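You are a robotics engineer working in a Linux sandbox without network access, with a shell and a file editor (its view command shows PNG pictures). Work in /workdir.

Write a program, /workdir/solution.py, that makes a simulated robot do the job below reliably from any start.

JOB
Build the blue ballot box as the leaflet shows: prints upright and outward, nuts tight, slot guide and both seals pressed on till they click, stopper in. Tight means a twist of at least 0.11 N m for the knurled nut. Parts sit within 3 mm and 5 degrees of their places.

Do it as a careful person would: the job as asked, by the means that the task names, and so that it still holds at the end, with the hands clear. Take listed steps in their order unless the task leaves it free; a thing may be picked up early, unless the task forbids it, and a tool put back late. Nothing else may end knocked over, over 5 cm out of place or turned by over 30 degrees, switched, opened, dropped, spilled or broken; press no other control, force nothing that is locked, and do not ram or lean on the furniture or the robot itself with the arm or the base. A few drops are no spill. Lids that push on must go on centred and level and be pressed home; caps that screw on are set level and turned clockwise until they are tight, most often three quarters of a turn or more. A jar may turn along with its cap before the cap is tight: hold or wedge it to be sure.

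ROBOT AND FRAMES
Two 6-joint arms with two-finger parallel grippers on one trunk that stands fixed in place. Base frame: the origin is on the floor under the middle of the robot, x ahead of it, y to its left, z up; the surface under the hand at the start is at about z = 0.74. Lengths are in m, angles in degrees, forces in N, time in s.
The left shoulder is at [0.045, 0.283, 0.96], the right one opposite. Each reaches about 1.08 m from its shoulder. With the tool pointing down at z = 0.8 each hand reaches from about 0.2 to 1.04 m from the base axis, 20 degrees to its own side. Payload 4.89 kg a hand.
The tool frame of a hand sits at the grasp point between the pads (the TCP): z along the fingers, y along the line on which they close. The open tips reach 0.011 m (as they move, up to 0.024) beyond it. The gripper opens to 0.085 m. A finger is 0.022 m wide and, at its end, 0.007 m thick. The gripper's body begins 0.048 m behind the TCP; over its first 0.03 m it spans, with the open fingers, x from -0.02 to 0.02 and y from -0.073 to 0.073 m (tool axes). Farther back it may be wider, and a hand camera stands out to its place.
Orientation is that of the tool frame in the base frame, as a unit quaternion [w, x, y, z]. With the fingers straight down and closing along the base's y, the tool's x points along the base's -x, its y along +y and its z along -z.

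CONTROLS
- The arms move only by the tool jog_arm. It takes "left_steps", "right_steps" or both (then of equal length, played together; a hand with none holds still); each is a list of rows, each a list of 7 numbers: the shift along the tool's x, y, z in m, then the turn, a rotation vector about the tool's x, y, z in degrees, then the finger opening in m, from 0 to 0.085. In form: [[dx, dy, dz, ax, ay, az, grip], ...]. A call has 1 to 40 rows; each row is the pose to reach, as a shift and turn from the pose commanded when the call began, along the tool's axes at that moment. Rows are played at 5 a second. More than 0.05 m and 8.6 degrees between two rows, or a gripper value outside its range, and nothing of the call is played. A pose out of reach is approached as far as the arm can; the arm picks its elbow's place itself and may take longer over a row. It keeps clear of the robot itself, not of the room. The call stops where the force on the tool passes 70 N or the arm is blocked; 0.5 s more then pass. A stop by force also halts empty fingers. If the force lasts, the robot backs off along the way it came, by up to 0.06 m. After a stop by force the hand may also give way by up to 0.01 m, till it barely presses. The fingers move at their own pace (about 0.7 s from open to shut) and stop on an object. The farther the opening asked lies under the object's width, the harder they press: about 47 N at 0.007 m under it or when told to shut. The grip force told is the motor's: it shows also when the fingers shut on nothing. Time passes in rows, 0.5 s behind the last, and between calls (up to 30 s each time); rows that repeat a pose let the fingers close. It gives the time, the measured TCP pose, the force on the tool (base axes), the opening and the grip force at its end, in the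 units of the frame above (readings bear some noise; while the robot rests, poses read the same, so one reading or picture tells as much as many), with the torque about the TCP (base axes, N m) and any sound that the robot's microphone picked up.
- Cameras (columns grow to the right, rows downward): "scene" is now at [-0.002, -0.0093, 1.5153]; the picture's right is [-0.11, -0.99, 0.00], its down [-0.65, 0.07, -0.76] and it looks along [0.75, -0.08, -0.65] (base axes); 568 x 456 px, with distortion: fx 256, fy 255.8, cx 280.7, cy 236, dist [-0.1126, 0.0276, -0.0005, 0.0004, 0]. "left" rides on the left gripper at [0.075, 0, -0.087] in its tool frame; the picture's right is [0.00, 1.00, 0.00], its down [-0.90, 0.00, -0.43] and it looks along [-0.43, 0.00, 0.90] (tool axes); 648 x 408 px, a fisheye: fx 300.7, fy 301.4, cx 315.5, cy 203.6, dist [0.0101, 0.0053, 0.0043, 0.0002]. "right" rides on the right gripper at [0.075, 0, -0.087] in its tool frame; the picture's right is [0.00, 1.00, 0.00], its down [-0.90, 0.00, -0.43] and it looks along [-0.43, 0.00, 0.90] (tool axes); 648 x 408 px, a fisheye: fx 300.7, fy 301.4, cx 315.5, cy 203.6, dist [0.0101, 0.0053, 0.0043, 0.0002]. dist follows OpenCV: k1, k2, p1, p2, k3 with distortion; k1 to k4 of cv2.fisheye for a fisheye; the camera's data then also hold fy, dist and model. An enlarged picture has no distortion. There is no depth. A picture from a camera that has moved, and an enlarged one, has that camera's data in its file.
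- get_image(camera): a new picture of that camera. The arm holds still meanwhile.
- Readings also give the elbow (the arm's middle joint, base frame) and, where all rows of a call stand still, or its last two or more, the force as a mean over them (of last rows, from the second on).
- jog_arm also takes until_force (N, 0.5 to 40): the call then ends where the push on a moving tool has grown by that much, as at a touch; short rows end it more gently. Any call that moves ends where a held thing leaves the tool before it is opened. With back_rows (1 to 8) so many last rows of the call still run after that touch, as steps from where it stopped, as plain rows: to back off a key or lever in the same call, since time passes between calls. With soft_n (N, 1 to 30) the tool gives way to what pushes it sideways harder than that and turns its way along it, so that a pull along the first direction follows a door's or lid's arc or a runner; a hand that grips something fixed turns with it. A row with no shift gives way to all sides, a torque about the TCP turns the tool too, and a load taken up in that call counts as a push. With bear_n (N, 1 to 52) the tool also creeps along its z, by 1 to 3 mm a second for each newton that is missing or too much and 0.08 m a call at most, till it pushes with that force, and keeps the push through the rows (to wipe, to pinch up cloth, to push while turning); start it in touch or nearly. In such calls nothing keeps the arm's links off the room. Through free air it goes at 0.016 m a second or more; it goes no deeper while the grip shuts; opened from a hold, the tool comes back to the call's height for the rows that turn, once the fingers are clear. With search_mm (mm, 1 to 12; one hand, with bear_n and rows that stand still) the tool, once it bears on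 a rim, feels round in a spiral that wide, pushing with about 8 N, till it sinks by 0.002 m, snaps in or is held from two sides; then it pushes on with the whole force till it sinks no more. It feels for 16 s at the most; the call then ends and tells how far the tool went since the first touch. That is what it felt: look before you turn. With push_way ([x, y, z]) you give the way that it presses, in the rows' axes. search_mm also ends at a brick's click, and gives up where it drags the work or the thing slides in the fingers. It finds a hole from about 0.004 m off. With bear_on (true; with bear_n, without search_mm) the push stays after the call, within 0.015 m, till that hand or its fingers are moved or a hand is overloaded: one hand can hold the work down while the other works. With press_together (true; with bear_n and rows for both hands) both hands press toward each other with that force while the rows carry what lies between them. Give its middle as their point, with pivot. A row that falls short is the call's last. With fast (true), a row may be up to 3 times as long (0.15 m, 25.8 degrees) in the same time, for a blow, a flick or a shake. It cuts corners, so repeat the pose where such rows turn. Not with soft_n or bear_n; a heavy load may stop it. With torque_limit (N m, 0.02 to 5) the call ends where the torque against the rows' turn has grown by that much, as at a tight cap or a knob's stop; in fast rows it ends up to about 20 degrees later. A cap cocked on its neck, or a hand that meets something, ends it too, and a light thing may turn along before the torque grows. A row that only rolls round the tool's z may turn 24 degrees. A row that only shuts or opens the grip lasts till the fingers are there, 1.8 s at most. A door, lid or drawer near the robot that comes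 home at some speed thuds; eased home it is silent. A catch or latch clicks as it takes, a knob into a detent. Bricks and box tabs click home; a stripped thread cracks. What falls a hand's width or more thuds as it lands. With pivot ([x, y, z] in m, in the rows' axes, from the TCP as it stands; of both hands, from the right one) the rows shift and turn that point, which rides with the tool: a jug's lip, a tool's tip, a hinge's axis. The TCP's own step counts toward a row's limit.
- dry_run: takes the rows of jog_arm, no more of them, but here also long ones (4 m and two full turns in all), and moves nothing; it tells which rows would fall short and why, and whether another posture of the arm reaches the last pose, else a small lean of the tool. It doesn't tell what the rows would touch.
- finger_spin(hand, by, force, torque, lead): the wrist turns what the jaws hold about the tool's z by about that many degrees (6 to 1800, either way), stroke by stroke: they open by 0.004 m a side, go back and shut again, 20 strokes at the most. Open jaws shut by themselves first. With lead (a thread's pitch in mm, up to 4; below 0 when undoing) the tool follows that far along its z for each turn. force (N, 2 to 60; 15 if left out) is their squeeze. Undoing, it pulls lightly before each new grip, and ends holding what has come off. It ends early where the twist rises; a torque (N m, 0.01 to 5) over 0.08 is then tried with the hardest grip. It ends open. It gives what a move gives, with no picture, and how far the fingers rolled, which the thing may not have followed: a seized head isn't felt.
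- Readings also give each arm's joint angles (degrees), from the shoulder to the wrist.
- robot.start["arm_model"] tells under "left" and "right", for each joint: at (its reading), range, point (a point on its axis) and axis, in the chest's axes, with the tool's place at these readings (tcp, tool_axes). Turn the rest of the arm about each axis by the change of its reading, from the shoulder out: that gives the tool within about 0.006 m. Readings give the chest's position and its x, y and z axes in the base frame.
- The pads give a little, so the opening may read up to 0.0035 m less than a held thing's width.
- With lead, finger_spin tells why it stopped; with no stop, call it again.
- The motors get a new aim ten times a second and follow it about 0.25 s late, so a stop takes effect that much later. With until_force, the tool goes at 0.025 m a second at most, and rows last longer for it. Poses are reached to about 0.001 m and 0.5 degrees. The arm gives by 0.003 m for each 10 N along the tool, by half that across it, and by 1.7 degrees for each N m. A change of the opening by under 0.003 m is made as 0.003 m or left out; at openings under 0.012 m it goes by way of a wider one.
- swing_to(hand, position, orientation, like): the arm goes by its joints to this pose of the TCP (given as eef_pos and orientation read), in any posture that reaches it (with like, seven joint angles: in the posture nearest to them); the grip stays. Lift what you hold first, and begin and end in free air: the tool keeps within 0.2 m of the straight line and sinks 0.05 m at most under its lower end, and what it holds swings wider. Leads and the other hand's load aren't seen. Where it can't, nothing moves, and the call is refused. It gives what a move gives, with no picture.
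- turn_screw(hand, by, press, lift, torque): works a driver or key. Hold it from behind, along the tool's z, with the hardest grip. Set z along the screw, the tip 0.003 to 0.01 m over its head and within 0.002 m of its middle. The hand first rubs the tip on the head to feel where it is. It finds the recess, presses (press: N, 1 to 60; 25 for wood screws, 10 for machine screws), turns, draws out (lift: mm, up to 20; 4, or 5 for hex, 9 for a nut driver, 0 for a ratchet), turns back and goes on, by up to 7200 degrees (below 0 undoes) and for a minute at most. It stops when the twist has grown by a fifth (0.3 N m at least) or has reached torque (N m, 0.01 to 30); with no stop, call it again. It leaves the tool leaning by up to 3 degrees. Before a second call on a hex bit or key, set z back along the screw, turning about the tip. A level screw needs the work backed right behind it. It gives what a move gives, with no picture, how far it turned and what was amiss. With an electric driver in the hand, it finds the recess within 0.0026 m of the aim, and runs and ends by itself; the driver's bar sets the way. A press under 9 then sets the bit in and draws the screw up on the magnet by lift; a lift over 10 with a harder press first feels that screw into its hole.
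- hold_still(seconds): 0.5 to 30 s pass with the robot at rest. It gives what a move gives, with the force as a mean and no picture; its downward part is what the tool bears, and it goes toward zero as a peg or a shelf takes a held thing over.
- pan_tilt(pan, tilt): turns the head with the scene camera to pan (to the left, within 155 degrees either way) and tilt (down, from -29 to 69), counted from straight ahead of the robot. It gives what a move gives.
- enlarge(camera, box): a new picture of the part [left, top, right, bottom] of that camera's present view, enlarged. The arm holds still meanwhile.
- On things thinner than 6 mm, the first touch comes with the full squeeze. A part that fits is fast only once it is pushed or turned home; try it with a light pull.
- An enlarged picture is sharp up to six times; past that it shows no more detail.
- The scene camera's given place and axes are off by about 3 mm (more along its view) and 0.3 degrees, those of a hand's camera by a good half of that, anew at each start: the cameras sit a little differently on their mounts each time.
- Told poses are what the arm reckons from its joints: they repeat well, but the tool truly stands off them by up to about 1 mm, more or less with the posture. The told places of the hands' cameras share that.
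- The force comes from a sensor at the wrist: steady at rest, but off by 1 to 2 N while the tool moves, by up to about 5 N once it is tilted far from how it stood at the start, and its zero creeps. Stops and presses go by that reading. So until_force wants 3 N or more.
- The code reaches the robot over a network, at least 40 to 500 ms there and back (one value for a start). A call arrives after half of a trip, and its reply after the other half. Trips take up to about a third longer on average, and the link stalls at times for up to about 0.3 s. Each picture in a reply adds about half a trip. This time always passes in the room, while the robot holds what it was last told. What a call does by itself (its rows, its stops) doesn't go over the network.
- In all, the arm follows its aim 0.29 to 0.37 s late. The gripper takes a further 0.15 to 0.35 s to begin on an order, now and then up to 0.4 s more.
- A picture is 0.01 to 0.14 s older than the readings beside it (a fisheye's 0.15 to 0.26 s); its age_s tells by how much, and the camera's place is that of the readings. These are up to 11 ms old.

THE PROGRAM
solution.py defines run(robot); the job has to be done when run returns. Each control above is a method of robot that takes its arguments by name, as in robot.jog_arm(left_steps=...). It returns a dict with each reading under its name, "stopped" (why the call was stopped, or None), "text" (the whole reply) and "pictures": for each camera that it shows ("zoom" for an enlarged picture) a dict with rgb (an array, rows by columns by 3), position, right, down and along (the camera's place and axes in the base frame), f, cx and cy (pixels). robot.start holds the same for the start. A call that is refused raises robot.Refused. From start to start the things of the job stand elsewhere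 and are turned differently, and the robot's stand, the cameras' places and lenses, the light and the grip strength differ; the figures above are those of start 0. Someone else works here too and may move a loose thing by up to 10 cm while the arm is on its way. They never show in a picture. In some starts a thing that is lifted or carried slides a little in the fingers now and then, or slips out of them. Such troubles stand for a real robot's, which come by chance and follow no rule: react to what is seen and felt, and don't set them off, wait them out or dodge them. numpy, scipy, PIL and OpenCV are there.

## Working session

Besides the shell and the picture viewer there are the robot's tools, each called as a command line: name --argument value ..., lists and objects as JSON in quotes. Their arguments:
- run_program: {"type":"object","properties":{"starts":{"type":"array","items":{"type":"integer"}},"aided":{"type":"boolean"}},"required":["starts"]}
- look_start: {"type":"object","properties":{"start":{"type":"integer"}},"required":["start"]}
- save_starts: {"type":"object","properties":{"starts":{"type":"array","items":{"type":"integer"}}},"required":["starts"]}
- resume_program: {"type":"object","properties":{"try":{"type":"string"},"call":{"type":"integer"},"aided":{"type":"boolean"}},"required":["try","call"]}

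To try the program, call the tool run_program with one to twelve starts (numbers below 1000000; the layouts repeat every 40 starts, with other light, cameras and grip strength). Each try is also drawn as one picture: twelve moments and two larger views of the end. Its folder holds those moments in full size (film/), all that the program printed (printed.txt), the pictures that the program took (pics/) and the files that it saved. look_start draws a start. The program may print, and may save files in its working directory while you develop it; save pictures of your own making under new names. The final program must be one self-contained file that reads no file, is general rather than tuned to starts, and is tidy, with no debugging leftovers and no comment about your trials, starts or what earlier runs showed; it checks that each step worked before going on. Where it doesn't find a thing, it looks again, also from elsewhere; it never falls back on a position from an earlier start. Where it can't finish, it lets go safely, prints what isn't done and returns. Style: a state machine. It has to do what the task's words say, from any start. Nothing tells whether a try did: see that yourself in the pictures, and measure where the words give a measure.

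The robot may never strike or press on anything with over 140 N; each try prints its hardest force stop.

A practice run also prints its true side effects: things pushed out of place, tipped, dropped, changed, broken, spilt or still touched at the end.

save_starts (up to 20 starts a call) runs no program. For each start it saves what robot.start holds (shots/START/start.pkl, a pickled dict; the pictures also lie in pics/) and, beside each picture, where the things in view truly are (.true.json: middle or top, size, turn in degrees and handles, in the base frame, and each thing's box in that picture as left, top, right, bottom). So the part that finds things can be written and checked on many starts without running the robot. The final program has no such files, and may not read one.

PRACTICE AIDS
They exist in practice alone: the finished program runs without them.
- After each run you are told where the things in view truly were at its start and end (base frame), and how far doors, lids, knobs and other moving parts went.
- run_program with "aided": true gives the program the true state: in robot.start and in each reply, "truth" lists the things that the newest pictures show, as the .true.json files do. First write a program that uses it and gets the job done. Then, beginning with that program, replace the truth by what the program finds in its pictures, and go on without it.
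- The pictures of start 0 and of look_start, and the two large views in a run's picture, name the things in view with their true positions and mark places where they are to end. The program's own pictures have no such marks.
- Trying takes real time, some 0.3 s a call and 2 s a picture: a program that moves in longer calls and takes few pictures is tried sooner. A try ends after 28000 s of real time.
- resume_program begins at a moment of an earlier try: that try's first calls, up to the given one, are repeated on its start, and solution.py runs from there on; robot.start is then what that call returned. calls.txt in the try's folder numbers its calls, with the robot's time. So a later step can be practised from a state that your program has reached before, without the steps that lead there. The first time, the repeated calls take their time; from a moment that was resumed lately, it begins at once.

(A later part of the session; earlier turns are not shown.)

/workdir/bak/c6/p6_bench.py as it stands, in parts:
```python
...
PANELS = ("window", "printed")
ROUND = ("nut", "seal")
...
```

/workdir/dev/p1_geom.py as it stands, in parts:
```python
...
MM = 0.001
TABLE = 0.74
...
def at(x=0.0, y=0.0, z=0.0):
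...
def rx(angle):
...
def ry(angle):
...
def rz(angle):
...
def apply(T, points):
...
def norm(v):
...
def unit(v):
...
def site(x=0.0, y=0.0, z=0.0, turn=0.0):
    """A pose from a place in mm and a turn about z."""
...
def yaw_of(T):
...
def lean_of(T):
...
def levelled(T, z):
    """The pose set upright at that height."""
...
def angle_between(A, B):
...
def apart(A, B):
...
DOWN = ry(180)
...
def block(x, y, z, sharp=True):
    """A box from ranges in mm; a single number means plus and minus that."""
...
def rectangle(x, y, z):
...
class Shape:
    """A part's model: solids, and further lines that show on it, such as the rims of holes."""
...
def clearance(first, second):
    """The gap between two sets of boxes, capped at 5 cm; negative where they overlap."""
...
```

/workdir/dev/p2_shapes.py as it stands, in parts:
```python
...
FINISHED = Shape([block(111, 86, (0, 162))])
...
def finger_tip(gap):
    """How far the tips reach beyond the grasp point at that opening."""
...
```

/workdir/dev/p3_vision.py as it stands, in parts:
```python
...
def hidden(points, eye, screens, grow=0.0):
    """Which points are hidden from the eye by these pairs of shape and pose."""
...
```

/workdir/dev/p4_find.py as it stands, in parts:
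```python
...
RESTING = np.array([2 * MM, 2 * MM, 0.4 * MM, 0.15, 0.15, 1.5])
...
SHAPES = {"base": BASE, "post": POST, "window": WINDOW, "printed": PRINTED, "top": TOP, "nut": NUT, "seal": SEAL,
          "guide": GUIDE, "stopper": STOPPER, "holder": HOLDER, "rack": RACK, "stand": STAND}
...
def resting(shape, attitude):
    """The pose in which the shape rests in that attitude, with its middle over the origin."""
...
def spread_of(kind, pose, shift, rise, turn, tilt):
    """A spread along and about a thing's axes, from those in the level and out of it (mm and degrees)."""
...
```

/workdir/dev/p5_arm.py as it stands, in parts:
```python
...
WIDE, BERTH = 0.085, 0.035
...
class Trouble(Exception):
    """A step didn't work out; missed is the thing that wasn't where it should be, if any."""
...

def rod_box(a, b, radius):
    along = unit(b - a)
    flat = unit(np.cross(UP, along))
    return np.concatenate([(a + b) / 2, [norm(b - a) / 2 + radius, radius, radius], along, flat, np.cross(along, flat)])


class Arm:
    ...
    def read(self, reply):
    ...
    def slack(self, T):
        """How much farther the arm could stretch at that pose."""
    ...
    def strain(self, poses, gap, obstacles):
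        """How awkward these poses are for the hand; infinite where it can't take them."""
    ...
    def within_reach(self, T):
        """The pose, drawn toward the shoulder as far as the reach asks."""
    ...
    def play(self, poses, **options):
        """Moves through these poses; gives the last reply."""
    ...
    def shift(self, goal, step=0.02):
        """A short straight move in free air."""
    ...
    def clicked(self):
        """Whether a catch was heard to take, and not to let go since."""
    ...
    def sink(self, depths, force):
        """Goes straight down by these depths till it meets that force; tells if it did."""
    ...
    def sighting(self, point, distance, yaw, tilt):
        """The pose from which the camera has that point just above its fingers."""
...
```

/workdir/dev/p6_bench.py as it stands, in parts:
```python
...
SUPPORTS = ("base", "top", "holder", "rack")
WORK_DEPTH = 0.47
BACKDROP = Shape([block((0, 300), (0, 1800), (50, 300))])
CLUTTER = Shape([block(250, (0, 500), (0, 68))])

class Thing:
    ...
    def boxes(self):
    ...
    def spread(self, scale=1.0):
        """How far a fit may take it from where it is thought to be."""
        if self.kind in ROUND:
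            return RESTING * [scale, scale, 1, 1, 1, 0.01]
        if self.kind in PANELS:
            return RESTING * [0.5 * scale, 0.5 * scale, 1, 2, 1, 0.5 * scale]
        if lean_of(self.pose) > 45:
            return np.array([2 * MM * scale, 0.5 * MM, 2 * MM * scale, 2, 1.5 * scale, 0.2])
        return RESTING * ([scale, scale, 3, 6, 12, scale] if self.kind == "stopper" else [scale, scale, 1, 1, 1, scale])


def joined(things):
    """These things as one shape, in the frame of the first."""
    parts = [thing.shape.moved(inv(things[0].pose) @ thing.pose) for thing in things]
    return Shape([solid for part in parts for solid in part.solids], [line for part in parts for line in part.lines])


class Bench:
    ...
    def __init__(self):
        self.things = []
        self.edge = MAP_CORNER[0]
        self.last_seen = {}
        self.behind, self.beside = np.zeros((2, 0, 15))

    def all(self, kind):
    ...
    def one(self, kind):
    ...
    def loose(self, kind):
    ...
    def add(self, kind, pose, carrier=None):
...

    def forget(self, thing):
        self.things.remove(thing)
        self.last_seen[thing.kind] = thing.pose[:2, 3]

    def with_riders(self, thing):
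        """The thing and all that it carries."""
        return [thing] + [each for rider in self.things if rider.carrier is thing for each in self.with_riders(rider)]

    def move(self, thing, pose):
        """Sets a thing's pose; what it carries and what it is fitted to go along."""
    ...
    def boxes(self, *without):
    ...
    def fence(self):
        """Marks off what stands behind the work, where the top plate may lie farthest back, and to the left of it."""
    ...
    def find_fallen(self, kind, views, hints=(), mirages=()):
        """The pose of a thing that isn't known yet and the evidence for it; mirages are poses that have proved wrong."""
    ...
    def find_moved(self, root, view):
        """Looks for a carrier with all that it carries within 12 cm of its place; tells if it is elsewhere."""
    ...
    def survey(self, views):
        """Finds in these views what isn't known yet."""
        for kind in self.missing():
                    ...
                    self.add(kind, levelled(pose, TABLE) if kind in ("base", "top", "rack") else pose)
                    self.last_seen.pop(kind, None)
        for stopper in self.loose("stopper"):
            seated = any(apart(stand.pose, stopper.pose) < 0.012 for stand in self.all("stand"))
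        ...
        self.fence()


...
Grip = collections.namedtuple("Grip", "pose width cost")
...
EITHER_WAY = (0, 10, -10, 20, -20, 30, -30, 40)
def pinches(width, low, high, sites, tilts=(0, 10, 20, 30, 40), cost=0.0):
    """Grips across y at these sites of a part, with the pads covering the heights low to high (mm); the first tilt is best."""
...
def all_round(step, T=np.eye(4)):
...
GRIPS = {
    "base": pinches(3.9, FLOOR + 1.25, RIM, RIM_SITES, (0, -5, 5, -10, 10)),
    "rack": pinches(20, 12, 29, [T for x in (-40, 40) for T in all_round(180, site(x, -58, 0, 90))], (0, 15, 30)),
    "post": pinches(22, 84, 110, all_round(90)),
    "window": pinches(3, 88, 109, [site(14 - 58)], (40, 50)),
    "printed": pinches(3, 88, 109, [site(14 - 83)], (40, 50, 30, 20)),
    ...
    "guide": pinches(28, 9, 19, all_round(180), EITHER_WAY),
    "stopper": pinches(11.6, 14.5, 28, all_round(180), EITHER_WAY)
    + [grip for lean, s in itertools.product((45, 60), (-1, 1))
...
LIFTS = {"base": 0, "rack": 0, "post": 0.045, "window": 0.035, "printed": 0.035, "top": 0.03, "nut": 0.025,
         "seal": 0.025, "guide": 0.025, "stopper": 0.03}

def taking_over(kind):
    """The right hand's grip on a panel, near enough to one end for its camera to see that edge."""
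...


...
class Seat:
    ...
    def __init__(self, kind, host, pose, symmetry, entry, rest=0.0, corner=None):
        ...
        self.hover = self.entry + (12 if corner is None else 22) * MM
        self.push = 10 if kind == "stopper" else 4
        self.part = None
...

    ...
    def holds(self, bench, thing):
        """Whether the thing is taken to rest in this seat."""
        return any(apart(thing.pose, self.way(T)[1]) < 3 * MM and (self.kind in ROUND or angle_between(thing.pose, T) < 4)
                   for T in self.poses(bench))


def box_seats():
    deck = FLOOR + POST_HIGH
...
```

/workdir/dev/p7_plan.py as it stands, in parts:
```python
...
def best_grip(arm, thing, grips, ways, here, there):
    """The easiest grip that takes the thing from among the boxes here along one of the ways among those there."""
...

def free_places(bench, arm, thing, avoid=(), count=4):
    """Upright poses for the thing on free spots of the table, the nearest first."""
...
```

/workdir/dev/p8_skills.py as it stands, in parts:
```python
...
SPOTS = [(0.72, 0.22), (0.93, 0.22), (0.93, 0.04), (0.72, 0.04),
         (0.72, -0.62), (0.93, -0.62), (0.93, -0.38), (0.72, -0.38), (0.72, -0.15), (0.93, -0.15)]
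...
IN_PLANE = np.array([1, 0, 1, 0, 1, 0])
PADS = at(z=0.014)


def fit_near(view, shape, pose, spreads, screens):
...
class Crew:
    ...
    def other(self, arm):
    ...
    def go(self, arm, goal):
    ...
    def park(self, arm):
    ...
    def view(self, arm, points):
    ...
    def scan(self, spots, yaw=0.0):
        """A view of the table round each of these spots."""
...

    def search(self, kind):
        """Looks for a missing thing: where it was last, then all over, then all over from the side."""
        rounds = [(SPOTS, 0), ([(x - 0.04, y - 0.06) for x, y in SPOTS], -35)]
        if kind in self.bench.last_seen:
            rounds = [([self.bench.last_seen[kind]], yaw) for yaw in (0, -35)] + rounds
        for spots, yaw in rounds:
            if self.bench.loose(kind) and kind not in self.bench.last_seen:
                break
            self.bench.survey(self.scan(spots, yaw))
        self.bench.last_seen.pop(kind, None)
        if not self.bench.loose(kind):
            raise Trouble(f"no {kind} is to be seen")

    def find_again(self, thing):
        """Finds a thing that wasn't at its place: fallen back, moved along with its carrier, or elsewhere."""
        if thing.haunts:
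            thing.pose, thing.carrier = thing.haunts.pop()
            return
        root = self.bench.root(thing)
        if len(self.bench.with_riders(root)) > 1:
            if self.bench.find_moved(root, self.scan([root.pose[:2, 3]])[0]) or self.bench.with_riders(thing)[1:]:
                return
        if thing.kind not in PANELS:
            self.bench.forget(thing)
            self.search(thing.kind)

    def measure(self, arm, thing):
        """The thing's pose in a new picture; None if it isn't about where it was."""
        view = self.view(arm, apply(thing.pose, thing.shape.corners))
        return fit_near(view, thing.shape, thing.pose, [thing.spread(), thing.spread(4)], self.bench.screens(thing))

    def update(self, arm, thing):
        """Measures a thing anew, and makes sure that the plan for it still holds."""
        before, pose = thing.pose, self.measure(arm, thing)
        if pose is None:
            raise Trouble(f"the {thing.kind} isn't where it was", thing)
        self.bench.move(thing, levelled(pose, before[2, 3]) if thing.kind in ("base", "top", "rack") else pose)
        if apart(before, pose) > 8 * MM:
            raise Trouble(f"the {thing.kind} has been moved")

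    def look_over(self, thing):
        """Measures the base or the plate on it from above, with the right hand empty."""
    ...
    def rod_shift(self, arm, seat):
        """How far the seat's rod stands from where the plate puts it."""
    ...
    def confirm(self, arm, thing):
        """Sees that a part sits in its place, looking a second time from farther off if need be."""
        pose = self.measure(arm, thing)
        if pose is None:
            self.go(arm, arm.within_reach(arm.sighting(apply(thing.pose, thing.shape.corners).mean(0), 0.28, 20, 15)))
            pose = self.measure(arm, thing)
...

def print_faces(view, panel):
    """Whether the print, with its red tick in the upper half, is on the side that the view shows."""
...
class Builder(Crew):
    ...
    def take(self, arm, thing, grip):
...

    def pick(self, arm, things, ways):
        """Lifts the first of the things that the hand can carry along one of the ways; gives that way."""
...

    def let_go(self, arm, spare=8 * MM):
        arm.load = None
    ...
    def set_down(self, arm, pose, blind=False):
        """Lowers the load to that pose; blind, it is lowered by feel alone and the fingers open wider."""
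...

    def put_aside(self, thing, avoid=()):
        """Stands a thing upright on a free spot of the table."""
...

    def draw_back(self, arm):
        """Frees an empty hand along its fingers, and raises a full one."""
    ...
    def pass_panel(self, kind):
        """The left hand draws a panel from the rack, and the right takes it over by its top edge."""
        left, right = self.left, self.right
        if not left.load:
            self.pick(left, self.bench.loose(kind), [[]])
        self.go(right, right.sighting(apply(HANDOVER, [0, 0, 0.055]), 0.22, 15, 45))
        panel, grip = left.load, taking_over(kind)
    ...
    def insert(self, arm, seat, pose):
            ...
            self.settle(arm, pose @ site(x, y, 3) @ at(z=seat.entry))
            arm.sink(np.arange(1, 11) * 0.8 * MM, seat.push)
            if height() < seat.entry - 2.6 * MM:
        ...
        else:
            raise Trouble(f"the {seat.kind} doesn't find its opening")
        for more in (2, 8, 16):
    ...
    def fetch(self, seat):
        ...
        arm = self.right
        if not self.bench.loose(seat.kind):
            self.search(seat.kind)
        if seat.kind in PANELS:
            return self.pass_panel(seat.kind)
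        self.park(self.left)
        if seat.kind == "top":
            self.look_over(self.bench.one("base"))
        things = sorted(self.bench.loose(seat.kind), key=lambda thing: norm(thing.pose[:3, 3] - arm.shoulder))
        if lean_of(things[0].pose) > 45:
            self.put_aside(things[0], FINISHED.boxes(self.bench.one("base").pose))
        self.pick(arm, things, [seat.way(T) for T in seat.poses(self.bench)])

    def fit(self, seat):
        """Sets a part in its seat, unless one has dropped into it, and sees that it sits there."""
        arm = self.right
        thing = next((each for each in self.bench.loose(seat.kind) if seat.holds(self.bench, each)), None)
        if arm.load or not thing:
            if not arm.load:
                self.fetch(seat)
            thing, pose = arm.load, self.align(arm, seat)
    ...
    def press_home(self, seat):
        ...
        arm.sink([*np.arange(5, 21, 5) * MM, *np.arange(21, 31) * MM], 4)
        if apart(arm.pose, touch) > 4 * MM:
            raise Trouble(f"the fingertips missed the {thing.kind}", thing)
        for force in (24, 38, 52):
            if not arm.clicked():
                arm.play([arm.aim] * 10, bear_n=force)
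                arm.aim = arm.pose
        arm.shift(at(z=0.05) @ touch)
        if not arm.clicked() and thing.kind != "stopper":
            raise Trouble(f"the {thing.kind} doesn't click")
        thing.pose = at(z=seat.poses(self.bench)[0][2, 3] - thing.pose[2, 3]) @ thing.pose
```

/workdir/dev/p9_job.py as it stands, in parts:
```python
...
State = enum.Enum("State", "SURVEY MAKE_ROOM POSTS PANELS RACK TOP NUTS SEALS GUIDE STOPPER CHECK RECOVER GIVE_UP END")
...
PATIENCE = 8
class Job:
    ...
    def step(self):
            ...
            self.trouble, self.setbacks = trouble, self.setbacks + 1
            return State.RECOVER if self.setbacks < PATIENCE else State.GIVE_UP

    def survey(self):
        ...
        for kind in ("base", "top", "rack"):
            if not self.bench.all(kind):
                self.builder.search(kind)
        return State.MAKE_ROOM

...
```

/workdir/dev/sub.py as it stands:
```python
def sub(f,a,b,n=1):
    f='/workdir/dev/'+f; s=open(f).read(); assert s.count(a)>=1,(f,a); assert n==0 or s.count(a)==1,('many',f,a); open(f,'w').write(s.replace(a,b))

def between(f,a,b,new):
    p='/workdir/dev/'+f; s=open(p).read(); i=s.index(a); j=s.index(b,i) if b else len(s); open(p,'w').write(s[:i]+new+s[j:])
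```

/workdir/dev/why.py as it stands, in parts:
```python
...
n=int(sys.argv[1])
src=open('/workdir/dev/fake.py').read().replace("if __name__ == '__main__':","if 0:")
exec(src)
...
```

View /tmp/m.png

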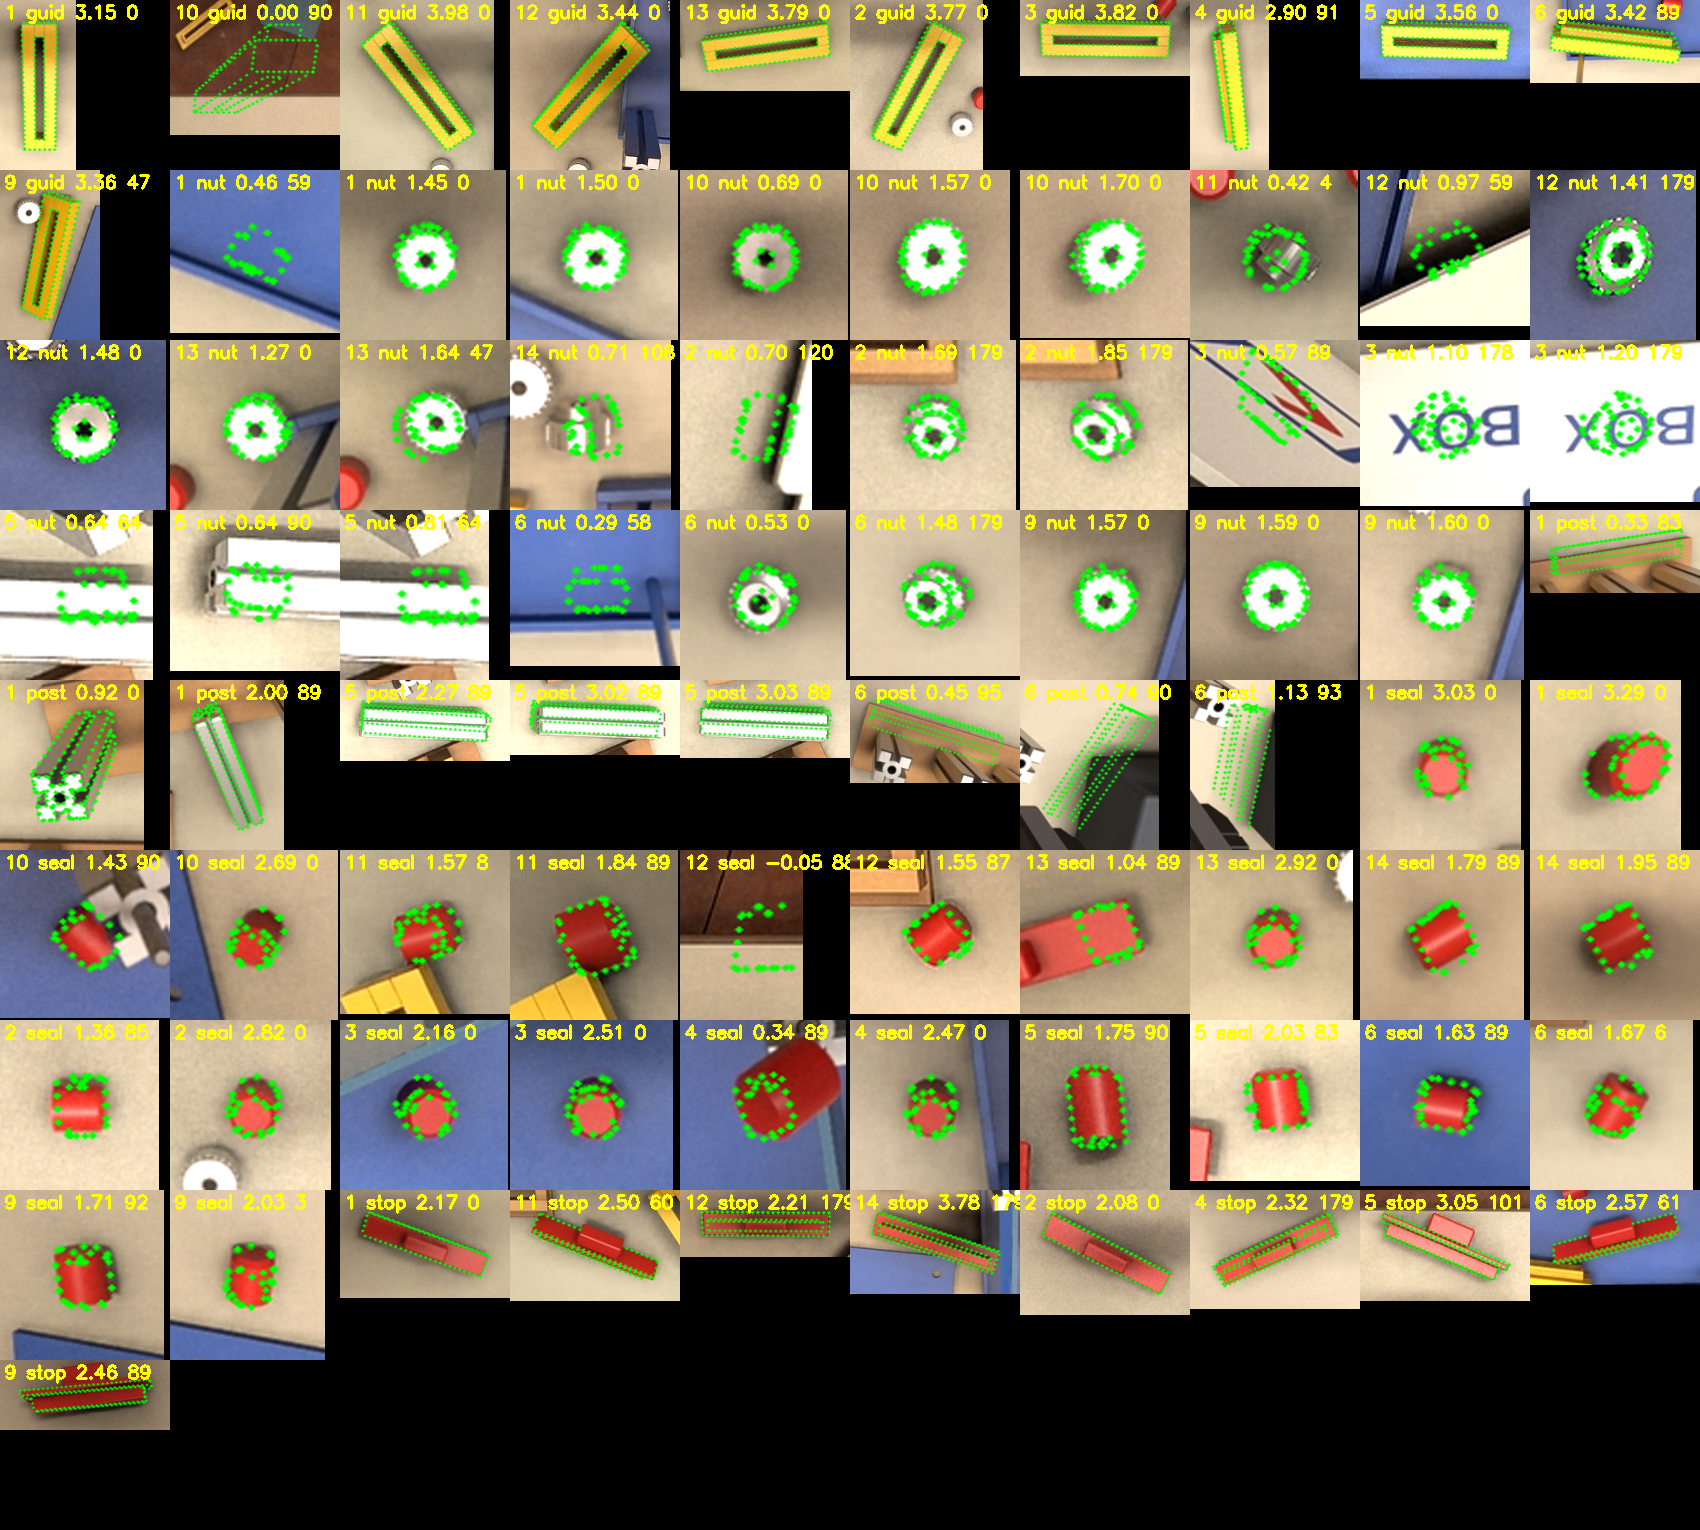

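```bash
cd /workdir; export OMP_NUM_THREADS=1; python3 - <<'E'
exec(open('/workdir/dev/sub.py').read())
# ---- bench
between('p6_bench.py',"        if self.kind in ROUND:\n            return RESTING","def joined(",'''        if self.kind in PANELS and self.carrier:
            return RESTING * [0.5 * scale, 0.5 * scale, 1, 2, 1, 0.5 * scale]
        if lean_of(self.pose) > ASKEW or self.kind in PANELS:
            return spread_of(self.kind, self.pose, 2 * scale, 0.7, 2 * scale, 1.5)
        if self.kind == "stopper" and not self.fitted:
            return RESTING * [scale, scale, 3, 6, 12, scale]
        return RESTING * [scale, scale, 1, 1, 1, 0.01 if self.kind in ROUND else scale]


''')
sub('p6_bench.py',"WORK_DEPTH = 0.47\n","WORK_DEPTH = 0.47\nASKEW = 7\n")
between('p6_bench.py','    "stopper": pinches(11.6',"LIFTS = ",'''    "stopper": pinches(11.6, 14.5, 28, all_round(180), EITHER_WAY),
}
''')
sub('p6_bench.py','def taking_over(kind):','''CROSSWISE = {"post": [(axis, 22, (0, 0, z)) for axis in (0, 1) for z in (20, 90)],
             "nut": [(1, 19.5, (0, 0, 9)), (2, 14, (0, 0, 7))], "seal": [(1, 16, (0, 0, 8)), (2, 17.1, (0, 0, 8.5))],
             "guide": [(axis, width, (x, 0, z)) for axis, width, z in ((1, 28, 13), (2, 19, 9.5)) for x in (-35, 0, 35)],
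             "stopper": [(0, 33.6, (0, 0, 21)), (1, 11.6, (0, 0, 21))]}


def turning_grips(thing, attitude, spin):
    """Grips that stay level and off the ground both as the thing lies and in that attitude; spin turns a round one."""
    ups = np.array([(thing.pose @ rz(spin))[2, :3], attitude[2, :3]])
    grounds = (thing.shape.points @ ups.T).min(0) + [1.4 * MM, 1.4 * MM if lean_of(attitude) < 1 else -2.6 * MM]
    grounds[1] += 12.8 * MM * (thing.kind == "stopper")
    grips = []
    for (axis, width, spot), way in itertools.product(CROSSWISE[thing.kind], (1, -1)):
        across = way * np.eye(3)[axis]
        if np.abs(ups @ across).max() > 0.45:
            continue
        flat, frame = unit(np.cross(ups[0], across)), site(*spot)
        frame[:3, :3] = np.stack([flat, across, np.cross(flat, across)], 1)
        for lean, aside in itertools.product(range(-60, 61, 15), (0, -3, 3, -6, 6)):
            T = frame @ ry(lean) @ site(aside)
            steep = -ups @ T[:3, 2]
            tips = apply(T, rectangle(11, width / 2 + 13.5, 0))
            inset = min(7 * MM, ((tips @ ups.T - grounds) / np.maximum(steep, 0.01)).min())
            if steep.min() > 0.3 and inset > -2.5 * MM:
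                cost = 1.5 - inset / (5 * MM) + abs(aside) / 10 + 3 * ((1 - steep) ** 2).sum()
                grips.append(Grip(rz(spin) @ T @ at(z=inset - finger_tip(width * MM)), width * MM, cost))
    return grips


def taking_over(kind):''')
sub('p6_bench.py','10 if kind == "stopper" else 4','16 if kind == "stopper" else 4')
between('p6_bench.py',"        return any(apart(thing.pose, self.way(T)[1])","def box_seats",'''        return any(norm((thing.pose - T)[:2, 3]) < 3 * MM and -1.5 * MM < (thing.pose - T)[2, 3] < self.rest + 1.8 * MM
                   and (lean_of(thing.pose) if self.kind in ROUND else angle_between(thing.pose, T)) < ASKEW
                   for T in self.poses(bench))


''')
# ---- plan
between('p7_plan.py',"def free_places(",None,'''def free_spots(bench, arm, thing, avoid=(), count=5):
    """Free spots for the thing on the table within the arm's reach, the nearest first."""
    reach = max(thing.shape.high - thing.shape.low) / 2
    footprint, others = Shape([block(0.8 * reach / MM, 0.8 * reach / MM, (0, 20))]), bench.boxes(thing)
    grid = [at(x, y, TABLE) for x in np.arange(0.05 + reach / 2, 0.4, 0.04) + bench.edge for y in np.arange(-0.72, 0.3, 0.04)]
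    spots = (T for T in sorted(grid, key=lambda T: apart(T, thing.pose))
             if arm.slack(at(z=0.1) @ T @ DOWN) > 0.03 and clearance(footprint.boxes(T), others) > 0.02
             and clearance(footprint.boxes(T), avoid) > 0.04)
    return list(itertools.islice(spots, count))


def placings(thing, spots, attitude):
    """The ways to set the thing down on these spots in that attitude."""
    poses = [T @ resting(thing.shape, attitude) for spot in spots for T in all_round(45, spot @ rz(yaw_of(thing.pose)))]
    return [[at(z=0.025) @ T, at(z=4 * MM * (lean_of(T) > 1)) @ T] for T in poses]


def righting(arm, thing, spots, obstacles):
    """The grip and the way by which the thing gets upright onto a free spot, or at least nearer to that."""
    plumb = thing.kind in ROUND and abs(thing.pose[2, 2]) > 0.8
    spins = range(0, 180, 15) if plumb else [0]
    grips = GRIPS[thing.kind] + [grip for spin in spins for grip in turning_grips(thing, ry(0), spin)]
    choice = best_grip(arm, thing, grips, placings(thing, spots, ry(0)), obstacles, obstacles)
    sides = {"post": [ry(90), ry(-90), rx(90), rx(-90)], "stopper": []}.get(thing.kind, [ry(90), ry(-90)])
    for attitude, spin in itertools.product(sides if lean_of(thing.pose) > 20 else [], spins):
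        ways = [[T @ rz(-spin) for T in way] for way in placings(thing, spots, attitude)]
        choice = choice or best_grip(arm, thing, turning_grips(thing, attitude, spin), ways, obstacles, obstacles)
    return choice
''')
# ---- skills
between('p8_skills.py',"    def search(self, kind):","    def measure(self",'''    def search(self, kind):
        """Looks all over for the base, the plate or the rack, the second time from the side."""
        for yaw in (0, -35):
            if not self.bench.all(kind):
                self.bench.survey(self.scan([(x + 0.001 * yaw, y + 0.002 * yaw) for x, y in SPOTS], yaw))
        if not self.bench.all(kind):
            raise Hopeless(f"no {kind} is to be seen")

    def close_looks(self, corners):
        """Views of the space within these corners from near by, from above and from two sides."""
        middle, screens = corners.mean(0), self.bench.screens()
        arm = self.left if middle[1] > 0 else self.right
        near = 0.17 + 0.7 * np.ptp(corners, axis=0).max()
        self.park(self.other(arm))
        arm.grip, obstacles, options, views = WIDE, self.obstacles(arm), [], []
        for extra, yaw, tilt in itertools.product((0, 0.08), range(-120, 121, 30), (-12, 10, 30)):
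            T = arm.sighting(middle, near + extra, yaw, tilt)
            eye = (T @ arm.mount)[:3, 3]
            cost = 0.3 * arm.strain([T], WIDE, obstacles) + 3 * extra
            if cost < 0.6:
                options.append((T, unit(eye - middle), cost + hidden(middle + 0.4 * (corners - middle), eye, screens).mean() * 2))
        while options and len(views) < 3:
            def worth(option):
                novelty = min((norm(option[1] - unit(view.eye - middle)) for view in views), default=option[1][2] ** 2)
                return novelty - option[2]
            self.go(arm, max(options, key=worth)[0])
            views.append(self.view(arm, corners))
        return views

    def inspect(self, kind, pose, hints=()):
        """Finds out from near by how such a thing lies that seems to be about there; gives it, or None."""
        shape = SHAPES[kind]
        views = self.close_looks(apply(pose, shape.corners + np.sign(shape.corners - shape.middle) * 8 * MM))
        pose, weight = self.bench.find_fallen(kind, views, [pose, *hints]) if views else (None, 0.0)
        return self.bench.add(kind, pose) if weight > CONVINCING else None

    def hunt(self, kind, near, hints=()):
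        """Finds a part however it lies: round that place first, then all over the table."""
        near = np.maximum(near, [self.bench.edge + 0.08, -1])
        spots = sorted(SPOTS, key=lambda spot: norm(spot - near))
        looks = [(near, yaw) for yaw in (0, -60, 35)] + [(spot, yaw) for yaw in (0, -50) for spot in spots]
        mirages = []
        for least, (spot, yaw) in itertools.product((SUSPICIOUS,), looks):
            self.left.grip = self.right.grip = WIDE
            views = self.scan([spot], yaw)
            for _ in range(2):
                pose, weight = self.bench.find_fallen(kind, views, hints, mirages)
                if weight < least:
                    break
                if thing := self.inspect(kind, pose, [T for T in hints if apart(T, pose) < 0.05]):
                    return thing
                mirages.append(pose)
        raise Hopeless(f"no {kind} is to be seen")

    def find_again(self, thing):
        """Finds a thing that wasn't at its place: moved along with its carrier, fallen back, or elsewhere."""
        root = self.bench.root(thing)
        if len(self.bench.with_riders(root)) > 1:
            if self.bench.find_moved(root, self.scan([root.pose[:2, 3]])[0]) or self.bench.with_riders(thing)[1:]:
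                return
        self.bench.things.remove(thing)
        if thing.kind in ("base", "rack"):
            return self.search(thing.kind)
        haunts = thing.haunts or [(thing.pose, thing.carrier)]
        found = self.hunt(thing.kind, thing.pose[:2, 3], [pose for pose, _ in haunts])
        for pose, carrier in haunts:
            if apart(pose, found.pose) < 5 * MM and lean_of(found.pose) < ASKEW and not thing.fitted:
                found.carrier = carrier
        self.bench.fence()

''')
sub('p8_skills.py',"        for least, (spot, yaw) in itertools.product((SUSPICIOUS,), looks):","        for spot, yaw in looks:")
sub('p8_skills.py',"if weight < least:","if weight < SUSPICIOUS:")
sub('p8_skills.py',"PADS = at(z=0.014)\n","PADS = at(z=0.014)\nSUSPICIOUS, CONVINCING = 0.3, 0.6\n")
sub('p8_skills.py','''        self.bench.move(thing, levelled(pose, before[2, 3]) if thing.kind in ("base", "top", "rack") else pose)''',
'''        flat = thing.kind in SUPPORTS and lean_of(before) < 1.5
        self.bench.move(thing, levelled(pose, before[2, 3]) if flat else pose)''')
between('p8_skills.py',"        pose = self.measure(arm, thing)\n        if pose is None:\n            self.go(arm, arm.within_reach(arm.sighting(apply(thing.pose","def print_faces",'''        for yaw in (None, 20, -30):
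            if yaw:
                self.go(arm, arm.within_reach(arm.sighting(apply(thing.pose, thing.shape.middle), 0.26, yaw, 15)))
            pose = self.measure(arm, thing)
            if pose is not None and apart(pose, thing.pose) < 3 * MM and lean_of(pose) < 4:
                return pose
        raise Trouble(f"the {thing.kind} doesn't sit in its place", thing)


''')
between('p8_skills.py',"    def pick(self","    def let_go(",'''    def lift(self, arm, thing, grip):
        self.take(arm, thing, grip)
        arm.load, thing.carrier, thing.haunts = thing, None, [(thing.pose, thing.carrier)]
        arm.shift(at(z=LIFTS[thing.kind]) @ arm.aim, 0.01)

    def pick(self, arm, things, ways):
        """Lifts the first of the things that the hand can carry along one of the ways; tells if there was one."""
        for thing in things:
            obstacles = self.obstacles(arm, thing)
            if choice := best_grip(arm, thing, GRIPS[thing.kind], ways, obstacles, obstacles):
                self.lift(arm, thing, choice[0])
                return True
        return False

''')
between('p8_skills.py',"    def put_aside(","    def draw_back(",'''    def put_aside(self, thing, avoid):
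        """Sets a part on a free spot of the table, upright or a quarter turn nearer to that."""
        spots, turned_over = free_spots(self.bench, self.right, thing, avoid), lean_of(thing.pose) > 20
        for arm in (self.right, self.left):
            if choice := spots and righting(arm, thing, spots, self.bench.boxes(thing)):
                break
        else:
            raise Trouble(f"no hand can get at the {thing.kind}", thing)
        self.park(self.other(arm))
        self.lift(arm, thing, choice[0])
        self.set_down(arm, choice[1][-1])
        if turned_over:
            self.bench.things.remove(thing)
            self.inspect(thing.kind, thing.pose) or self.hunt(thing.kind, thing.pose[:2, 3])

    def put_away(self, arm, avoid=(), blind=False):
        """Sets whatever the hand holds on a free spot of the table, as it is; the plate goes back where it lay."""
        if thing := arm.load:
            if thing.kind == "top":
                return self.set_down(arm, thing.haunts[0][0], blind)
            attitude = thing.pose if lean_of(thing.pose) > 20 else rz(yaw_of(thing.pose))
            spots = free_spots(self.bench, self.right, thing, avoid)
            if not spots:
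                raise Trouble(f"there is no free spot for the {thing.kind}")
            self.set_down(arm, spots[0] @ resting(thing.shape, attitude), blind)

''')
sub('p8_skills.py','''        if not left.load:
            self.pick(left, self.bench.loose(kind), [[]])
''','''        if not left.load and not self.pick(left, self.bench.loose(kind), [[]]):
            raise Trouble(f"the left hand can't get at the {kind} panel")
''')
sub('p8_skills.py',"arm.sink(np.arange(1, 11) * 0.8 * MM, seat.push)","arm.sink(np.arange(1, 9 + 0.4 * seat.push) * 0.8 * MM, seat.push)")
sub('p8_skills.py','''raise Trouble(f"the {seat.kind} doesn't find its opening")''','''raise Trouble(f"the {seat.kind} doesn't find its opening", arm.load if seat.kind in ROUND else None)''')
between('p8_skills.py',"        if not self.bench.loose(seat.kind):\n            self.search","    def fit(self",'''        if not self.bench.loose(seat.kind):
            self.hunt(seat.kind, np.array(SPOTS[-2]))
        if seat.kind in PANELS:
            return self.pass_panel(seat.kind)
        self.park(self.left)
        if seat.kind == "top":
            self.look_over(self.bench.one("base"))
        for _ in range(5):
            things = sorted(self.bench.loose(seat.kind), key=lambda thing: norm(thing.pose[:3, 3] - arm.shoulder))
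            askew = [thing for thing in things if lean_of(thing.pose) > 20 and thing.kind != "top"]
            if not askew and self.pick(arm, things, [seat.way(T) for T in seat.poses(self.bench)]):
                return
            if seat.kind == "top":
                break
            self.put_aside((askew or things)[0], FINISHED.boxes(self.bench.one("base").pose))
            self.park(self.left)
        raise Trouble(f"the right hand can't get at the {seat.kind}")

''')
between('p8_skills.py',"        if apart(arm.pose, touch) > 4 * MM:",None,'''        if apart(arm.pose, touch) > 4 * MM:
            raise Trouble(f"the fingertips missed the {thing.kind}", thing)
        home = seat.poses(self.bench)[0][2, 3] - thing.pose[2, 3]
        if (arm.pose - touch)[2, 3] + -home > seat.rest + 2 * MM:
            thing.pose, thing.fitted, seat.part = at(z=(arm.pose - touch)[2, 3]) @ thing.pose, False, None
            raise Trouble(f"the {thing.kind} hangs over its seat")

        def is_home():
            return arm.clicked() if thing.kind != "stopper" else (arm.pose - touch)[2, 3] < home + 0.5 * MM

        for force in (24, 38, 52):
            if not is_home():
                arm.play([arm.aim] * 10, bear_n=force)
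                arm.aim = arm.pose
        pressed = is_home() or (thing.kind == "stopper" and (arm.pose - touch)[2, 3] < home + 1.5 * MM)
        arm.shift(at(z=0.05) @ touch)
        if not pressed:
            raise Trouble(f"the {thing.kind} doesn't go home")
        thing.pose = at(z=home) @ thing.pose
''')
sub('p8_skills.py',"[2, 3] + -home >","[2, 3] - home >")
sub('p5_arm.py','def rod_box(','''class Hopeless(Trouble):
    """A trouble that no further try would mend."""


def rod_box(''')
sub('p9_job.py',"            return State.RECOVER if self.setbacks < PATIENCE else State.GIVE_UP","            return State.GIVE_UP if self.setbacks >= PATIENCE or isinstance(trouble, Hopeless) else State.RECOVER")
sub('p9_job.py','''            if not self.bench.all(kind):
                self.builder.search(kind)
''','''            self.builder.search(kind)
''')
between('p6_bench.py',"    def forget(self","    def with_riders(","")
sub('p6_bench.py',"        self.last_seen = {}\n","")
sub('p6_bench.py',"                    self.last_seen.pop(kind, None)\n","")
E
grep -n "press_home" -A12 runs/024_start82/trace.txt | tail -40 | cut -c1-150; cat dev/fake.py dev/fakeall.sh
```

```text
292: 491 1287.2   press_home []
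293- 494 1296.1      ! right row 14 (right hand): touch [ 0.7 -1.1  1.1] z 0.9235 gap 0.0
294- 496 1301.9      ! right heard: snap [-4.6 -1.8 37.5] z 0.9221 gap 0.0
295: 498 1305.1   press_home -> ['heard: snap']
296- 498 1305.1 == SEALS wall 2344 cpu 213
297- 498 1305.1 == GUIDE wall 2344 cpu 213
298- 498 1305.1   take right guide at 0.8478 -0.4827 0.7394 yaw 177.86 lean 0.00 tilt 0
299- 500 1307.8    see v128 guide [] [-0.1  0.4 -0.4] [-0.  0. -0.]
300- 502 1314.4   take -> gap 0.0279
301- 505 1321.2    see v129 top [0.9] [-0.6  0.4 -0.7] [-0.1  0.   0. ]
302- 506 1321.2    see v130 other [0.95] [-0.5  0.1  0.3] [-0.2 -0.1 -0.2]
303- 507 1325.5   settle -> [ 0.4  0.2 -0.7] [-0.1 -0.4 -0.4]
304- 508 1328.8      ! right row 10 (right hand): touch [ 0.  -1.4  0.7] z 0.8924 gap 0.0279
305- 509 1330.6      ! right row 5 (right hand): touch [-0.1 -1.6  0.3] z 0.8916 gap 0.0279
306- 509 1330.6   insert -> [0.4 0.2 2.6] [ 0.  -0.3 -0.4] f [-0.1 -1.6  0.3]
307- 512 1334.3    see v131 guide [0.9] [ 0.5 -0.8 -0.3] [-0.  -0.  -0.3]
308: 512 1334.3   press_home []
309- 515 1342.9      ! right row 14 (right hand): touch [ 0.  -1.2  1.5] z 0.9012 gap 0.0128
310- 516 1345.7      ! right heard: snap [-3.8  0.4 22.7] z 0.9002 gap 0.0128
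311: 518 1348.9   press_home -> ['heard: snap']
312- 518 1348.9 == GUIDE wall 2407 cpu 216
313- 518 1348.9 == STOPPER wall 2407 cpu 216
314- 518 1348.9   take right stopper at 0.7040 -0.4695 0.7400 yaw 62.34 lean 0.00 tilt 0
315- 521 1355.3    see v132 stopper [0.87] [-0.2  0.6 -0.3] [ 1.2 -0.8 -0.1]
316- 523 1362.1   take -> gap 0.0121
317- 527 1371.2    see v133 top [0.89] [ 0.1 -0.4 -0.6] [-0.1  0.  -0. ]
318- 528 1371.2    see v134 other [0.87] [-0.3 -1.4 -0.1] [0.8 0.5 0.4]
319- 529 1375.2   settle -> [0.2 0.1 0.1] [ 0.2 -0.   0.1]
320- 531 1380.3   insert -> [0.5 0.1 3.5] [ 0.1 -0.1  0.1] f [-2.6 -1.7 13.2]
321- 534 1384.5    see v135 stopper [0.91] [ 0.8 -0.4  0.9] [0.4 0.1 0.1]
322: 534 1384.5   press_home []
323- 537 1392.0      ! right row 12 (right hand): touch [ 0.  -1.2  1.5] z 0.9216 gap 0.0
324: 542 1403.8   press_home -> []
325- 542 1403.8 == STOPPER wall 2501 cpu 220
326- 542 1403.8 == CHECK wall 2501 cpu 220
327- 544 1407.3    see v136 top [0.88] [ 1.1  0.  -0.7] [-0. -0.  0.]
328- 545 1407.3    see v137 seal [] [ 0.6 -0.3 -0.7] [ 0.  0. -0.]
329- 546 1407.3    see v138 seal [0.83, 0.82] [-0.5  0.3 -0.5] [ 0. -0.  0.]
330- 547 1407.3    see v139 stopper [0.92] [ 0.5  0.7 -0. ] [ 2.  -0.7  0.4]
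331- 548 1415.3 end wall 2515 cpu 222
"""Offline check of planning: a kinematic robot, true poses instead of pictures."""
exec(open('/workdir/dev/layouts.py').read())
import re, traceback
class Fake:
    class Refused(Exception): pass
    def __init__(s, n):
        s.start = start_of(n); s.T = {}; s.g = dict(left=.085, right=.085); s.t = 0; s.calls = 0; s.arms = {}
        for h in ('left', 'right'): s.T[h] = Arm(s, h).pose
        s.floor = None; s.width = {}
    def reply(s, stopped=None, text=''):
        r = dict(stopped=stopped, text=text)
        for h in s.T:
            x, y, z, w = Rotation.from_matrix(s.T[h][:3, :3]).as_quat()
            r.update({h + '_orientation': [w, x, y, z], h + '_eef_pos': s.T[h][:3, 3], h + '_finger_gap': max(s.g[h], s.width.get(h, 0)), h + '_contact_force': [0, 0, 0]})
        return r
    def jog_arm(s, left_steps=None, right_steps=None, until_force=None, torque_limit=None, bear_n=None):
        h, rows = ('left', left_steps) if left_steps else ('right', right_steps); T0 = s.T[h]; a = s.arms[h]; s.calls += 1; s.t += 0.7
        assert 1 <= len(rows) <= 40
        for r in rows:
            T = T0 @ nudge(r[:6]); d = inv(s.T[h]) @ T; rv = rotvec_of(d)
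            assert norm(d[:3, 3]) <= 0.05 and (norm(rv) <= 8.6 or (norm(rv[:2]) < 0.01 and abs(rv[2]) <= 24)), (d[:3, 3], rv)
            s.t += max(0.2, norm(d[:3, 3]) / 0.025 if until_force else 0)
            if a.slack(T) < 0 or abs(a.twist(T)) > 175 or abs(a.twist(T) - a.twist(s.T[h])) > 60:
                print('   !! reach', h, round(a.slack(T), 4), round(a.twist(T)), T[:3, 3]); return s.reply(text='hand out of reach')
            if s.floor is not None and until_force and T[2, 3] < s.floor: return s.reply('force')
            if abs(r[6] - s.g[h]) > 0.002: s.t += 0.8
            s.T[h], s.g[h] = T, r[6]
            if r[6] > s.width.get(h, 0) + 0.003: s.width[h] = 0
        return s.reply('torque' if torque_limit and s.strokes() else None, 'heard: snap' if bear_n else '')
    def strokes(s):
        s.nut.pose = at(z=-0.00072) @ s.nut.pose; return s.nut.pose[2, 3] < 0.8645
    def finger_spin(s, **k): s.t += 18; return s.reply(text='rose to the torque')
class B(Builder):
    def view(s, arm, points): s.robot.t += 0.5; return None
    def measure(s, arm, t): s.robot.t += 0.5; return t.pose
    def measure_load(s, *a): pass
    def rod_shift(s, *a): return np.eye(4)
    def close_on(s, arm, thing, grip):
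        s.robot.width[arm.name] = 0; f = arm.fingers
        def fingers(g): s.robot.width[arm.name] = grip.width; f(g)
        arm.fingers = fingers; Builder.close_on(s, arm, thing, grip); del arm.fingers
        tilt = lean_of(arm.pose @ DOWN)
        if (abs(tilt - 40) > 1 or inv(arm.hold)[0, 3] > 0) and arm.name == 'left' if thing.kind in PANELS else tilt > 11: s.notes.append('%s%d%s' % (thing.kind, round(tilt), 'x' * int(thing.kind in PANELS and inv(arm.hold)[0, 3] > 0)))
    def insert(s, arm, seat, pose):
        s.robot.floor = (at(z=seat.rest - 0.0005) @ pose @ inv(arm.hold))[2, 3]; Builder.insert(s, arm, seat, pose); s.robot.floor = None
    def set_down(s, arm, pose, blind=False):
        s.notes.append('ASIDE:' + arm.load.kind); s.robot.floor = (pose @ inv(arm.hold))[2, 3]; Builder.set_down(s, arm, pose); s.robot.floor = None
    def screw_down(s, seat): s.robot.nut = seat.part; Builder.screw_down(s, seat)
    def press_home(s, seat):
        s.robot.floor = seat.part.pose[2, 3] + seat.part.shape.high[2] + 0.024; Builder.press_home(s, seat); s.robot.floor = None
    def slide(s, arm, t, goal):
        s.notes.append('SLIDE:%s(%d,%d,%d)' % (t.kind, *np.round((goal - t.pose)[:2, 3] * 1000), round(wrap(yaw_of(goal) - yaw_of(t.pose))))); Builder.slide(s, arm, t, goal)
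fit_near = lambda *a: None
print_faces = lambda *a: True
Arm.calibrate = lambda s: None
def trial(n):
    r = Fake(n); job = Job(r); b = job.builder = B(r); b.notes = []; r.arms = dict(left=b.left, right=b.right); t0 = time.process_time()
    b.scan(SPOTS); bench = job.bench = b.bench = bench_of(n); bench.edge = min(t.pose[0, 3] for t in bench.things) - 0.06
    bench.edge = float(np.clip(bench.one('holder').pose[0, 3] - 0.11, 0.55, 0.64))
    rng = np.random.default_rng(n); bench.fence()
    def scatter(kind, x, y):
        while True:
            P = at(bench.edge + rng.uniform(*x), rng.uniform(*y) + bench.one('base').pose[1, 3], TABLE) @ rz(rng.uniform(-100, -80))
            if clearance(SHAPES[kind].boxes(P), bench.boxes()) > 0.015: return bench.add(kind, P)
    if not bench.all('stand'): scatter('stand', (0.13, 0.19), (-0.44, -0.33))
    while len(bench.all('nut')) < 4: scatter('nut', (0.04, 0.36), (-0.45, 0.1))
    job.state = State.MAKE_ROOM
    try: job.run()
    except Exception: traceback.print_exc()
    print(n, 't', int(r.t), 'calls', r.calls, 'cpu', int(time.process_time() - t0), *b.notes, flush=True)
if __name__ == '__main__':
    for n in map(int, sys.argv[1:]): trial(n)
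export OMP_NUM_THREADS=1; cd /workdir
(python3 dev/fake.py $(seq 0 2 39) > /tmp/fa.txt 2>&1 &  python3 dev/fake.py $(seq 1 2 39) > /tmp/fb.txt 2>&1; wait)
echo built $(cat /tmp/fa.txt /tmp/fb.txt | grep -c "is built"); cat /tmp/fa.txt /tmp/fb.txt | grep -v "is built" | grep -v "^[0-9]* t " | sort | uniq -c | sort -rn | head -8 | cut -c1-150
cat /tmp/fa.txt /tmp/fb.txt | grep -A1 "Not done" | grep "^[0-9]* t " | cut -c1-120 | head -5
cat /tmp/fa.txt /tmp/fb.txt | grep "^[0-9]* t " | tr ' ' '\n' | grep -E "^[a-z]+[0-9]+x?$" | sort | uniq -c | tr -s ' \n' ' '
```

```bash
cd /workdir; python3 - <<'E'
import re,glob
for d in sorted(glob.glob('/workdir/runs/02[34]_*')):
    tr=open(d+'/trace.txt').read().splitlines()
    k=[i for i,l in enumerate(tr) if 'press_home []' in l and '->' not in l]
    if not any('== CHECK' in l for l in tr): continue
    n=int(tr[k[-1]].split()[0]); T=open(d+'/texts.txt').read()
    out=[]
    for c in range(n+3,n+7):
        m=re.search(r'(?ms)^%d jog_arm (.*?)right_eef_pos: \[(.*?)\].*?right_contact_force: \[(.*?)\]'%c,T)
        if m: out.append('%s/%s'%(m.group(2).split(',')[2],m.group(3).split(',')[2].strip()))
    print(d[-11:],*out)
E
```

```text
023_start44  0.9016/0.5  0.9002/24.8  0.9398/-1.1  0.9529/-1.1
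023_start51  0.9021/1.9  0.9007/23.7  0.9399/-0.1  0.9515/0.1
023_start55  0.9015/1.5  0.901/24.0  0.9003/38.3  0.9325/-0.4
023_start78  0.9015/0.2  0.9011/23.3  0.9/37.9  0.933/-0.9
024_start81  0.9212/1.8  0.9176/24.7  0.9176/37.0  0.9175/51.6
024_start82  0.9216/1.5  0.919/23.1  0.9175/38.1  0.9175/51.1
024_start83  0.9196/0.9  0.9175/24.1  0.9174/36.9  0.9174/51.6
024_start85  0.9225/0.1  0.9184/23.0  0.9183/37.8  0.9182/51.4
024_start86  0.9208/0.9  0.9183/24.7  0.9182/37.9  0.9182/51.3
024_start89  0.9194/2.0  0.917/25.0  0.9169/37.8  0.9169/51.6
024_start90  0.9217/0.1  0.9178/24.2  0.9178/38.2  0.9177/52.1
024_start94  0.9222/2.4  0.9181/23.0  0.9181/36.8  0.918/51.2
```

```bash
cd /workdir; export OMP_NUM_THREADS=1; grep -h -A1 "press_home \[" runs/02[34]_*/trace.txt | grep touch | awk '{print $(NF-2), $NF}' | sort | awk '{printf "%s ", $1}'; echo
python3 - <<'E'
exec(open('/workdir/dev/sub.py').read())
between('p8_skills.py',"        if apart(arm.pose, touch) > 4 * MM:",None,'''        proud = (arm.pose - touch)[2, 3]
        if abs(proud) > 5 * MM:
            raise Trouble(f"the fingertips missed the {thing.kind}", thing)
        if proud > 1.8 * MM and thing.kind == "guide":
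            thing.pose, thing.fitted, seat.part = at(z=proud) @ thing.pose, False, None
            raise Trouble("the guide hangs over its slot")
        for force in (24, 38, 52):
            if not arm.clicked():
                arm.play([arm.aim] * 10, bear_n=force)
                arm.aim = arm.pose
        way = seat.poses(self.bench)[0][2, 3] - thing.pose[2, 3]
        home = (arm.pose - touch)[2, 3] < way + 1.5 * MM if thing.kind == "stopper" else arm.clicked()
        arm.shift(at(z=0.05) @ touch)
        if not home:
            raise Trouble(f"the {thing.kind} doesn't go home")
        thing.pose = at(z=way) @ thing.pose
''')
s=open('/workdir/dev/fake.py').read()
s=s.replace("    def rod_shift(s, *a)","    def inspect(s, kind, pose, hints=()):\n        s.close_looks(apply(pose, SHAPES[kind].corners)); return s.bench.add(kind, pose)\n    def rod_shift(s, *a)")
s=s.replace("def view(s, arm, points): s.robot.t += 0.5; return None","def view(s, arm, points):\n        s.robot.t += 0.5; return collections.namedtuple('V', 'eye')((arm.pose @ arm.mount)[:3, 3])")
s=s.replace("s.robot.floor = seat.part.pose[2, 3] + seat.part.shape.high[2] + 0.024; ","s.robot.floor = seat.part.pose[2, 3] + seat.part.shape.high[2] + 0.024 - 0.002 * (seat.kind == 'stopper'); ")
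open('/workdir/dev/fake.py','w').write(s)
E
sh dev/fakeall.sh
```

```text
0.9008 0.9012 0.9013 0.9015 0.9015 0.9016 0.9019 0.9019 0.9020 0.9020 0.9021 0.9041 0.9194 0.9196 0.9208 0.9212 0.9216 0.9217 0.9222 0.9225 0.9230 0.9232 0.9235 0.9237 0.9237 0.9237 0.9238 0.9238 0.9238 0.9239 0.9239 0.9239 0.9240 0.9241 0.9241 0.9241 0.9243 0.9244 0.9244 0.9244 0.9244 0.9246 0.9247 
Still running in the background as job /tmp/bash_jobs.1000/c8ed2c169c4c (pid 9375).
```

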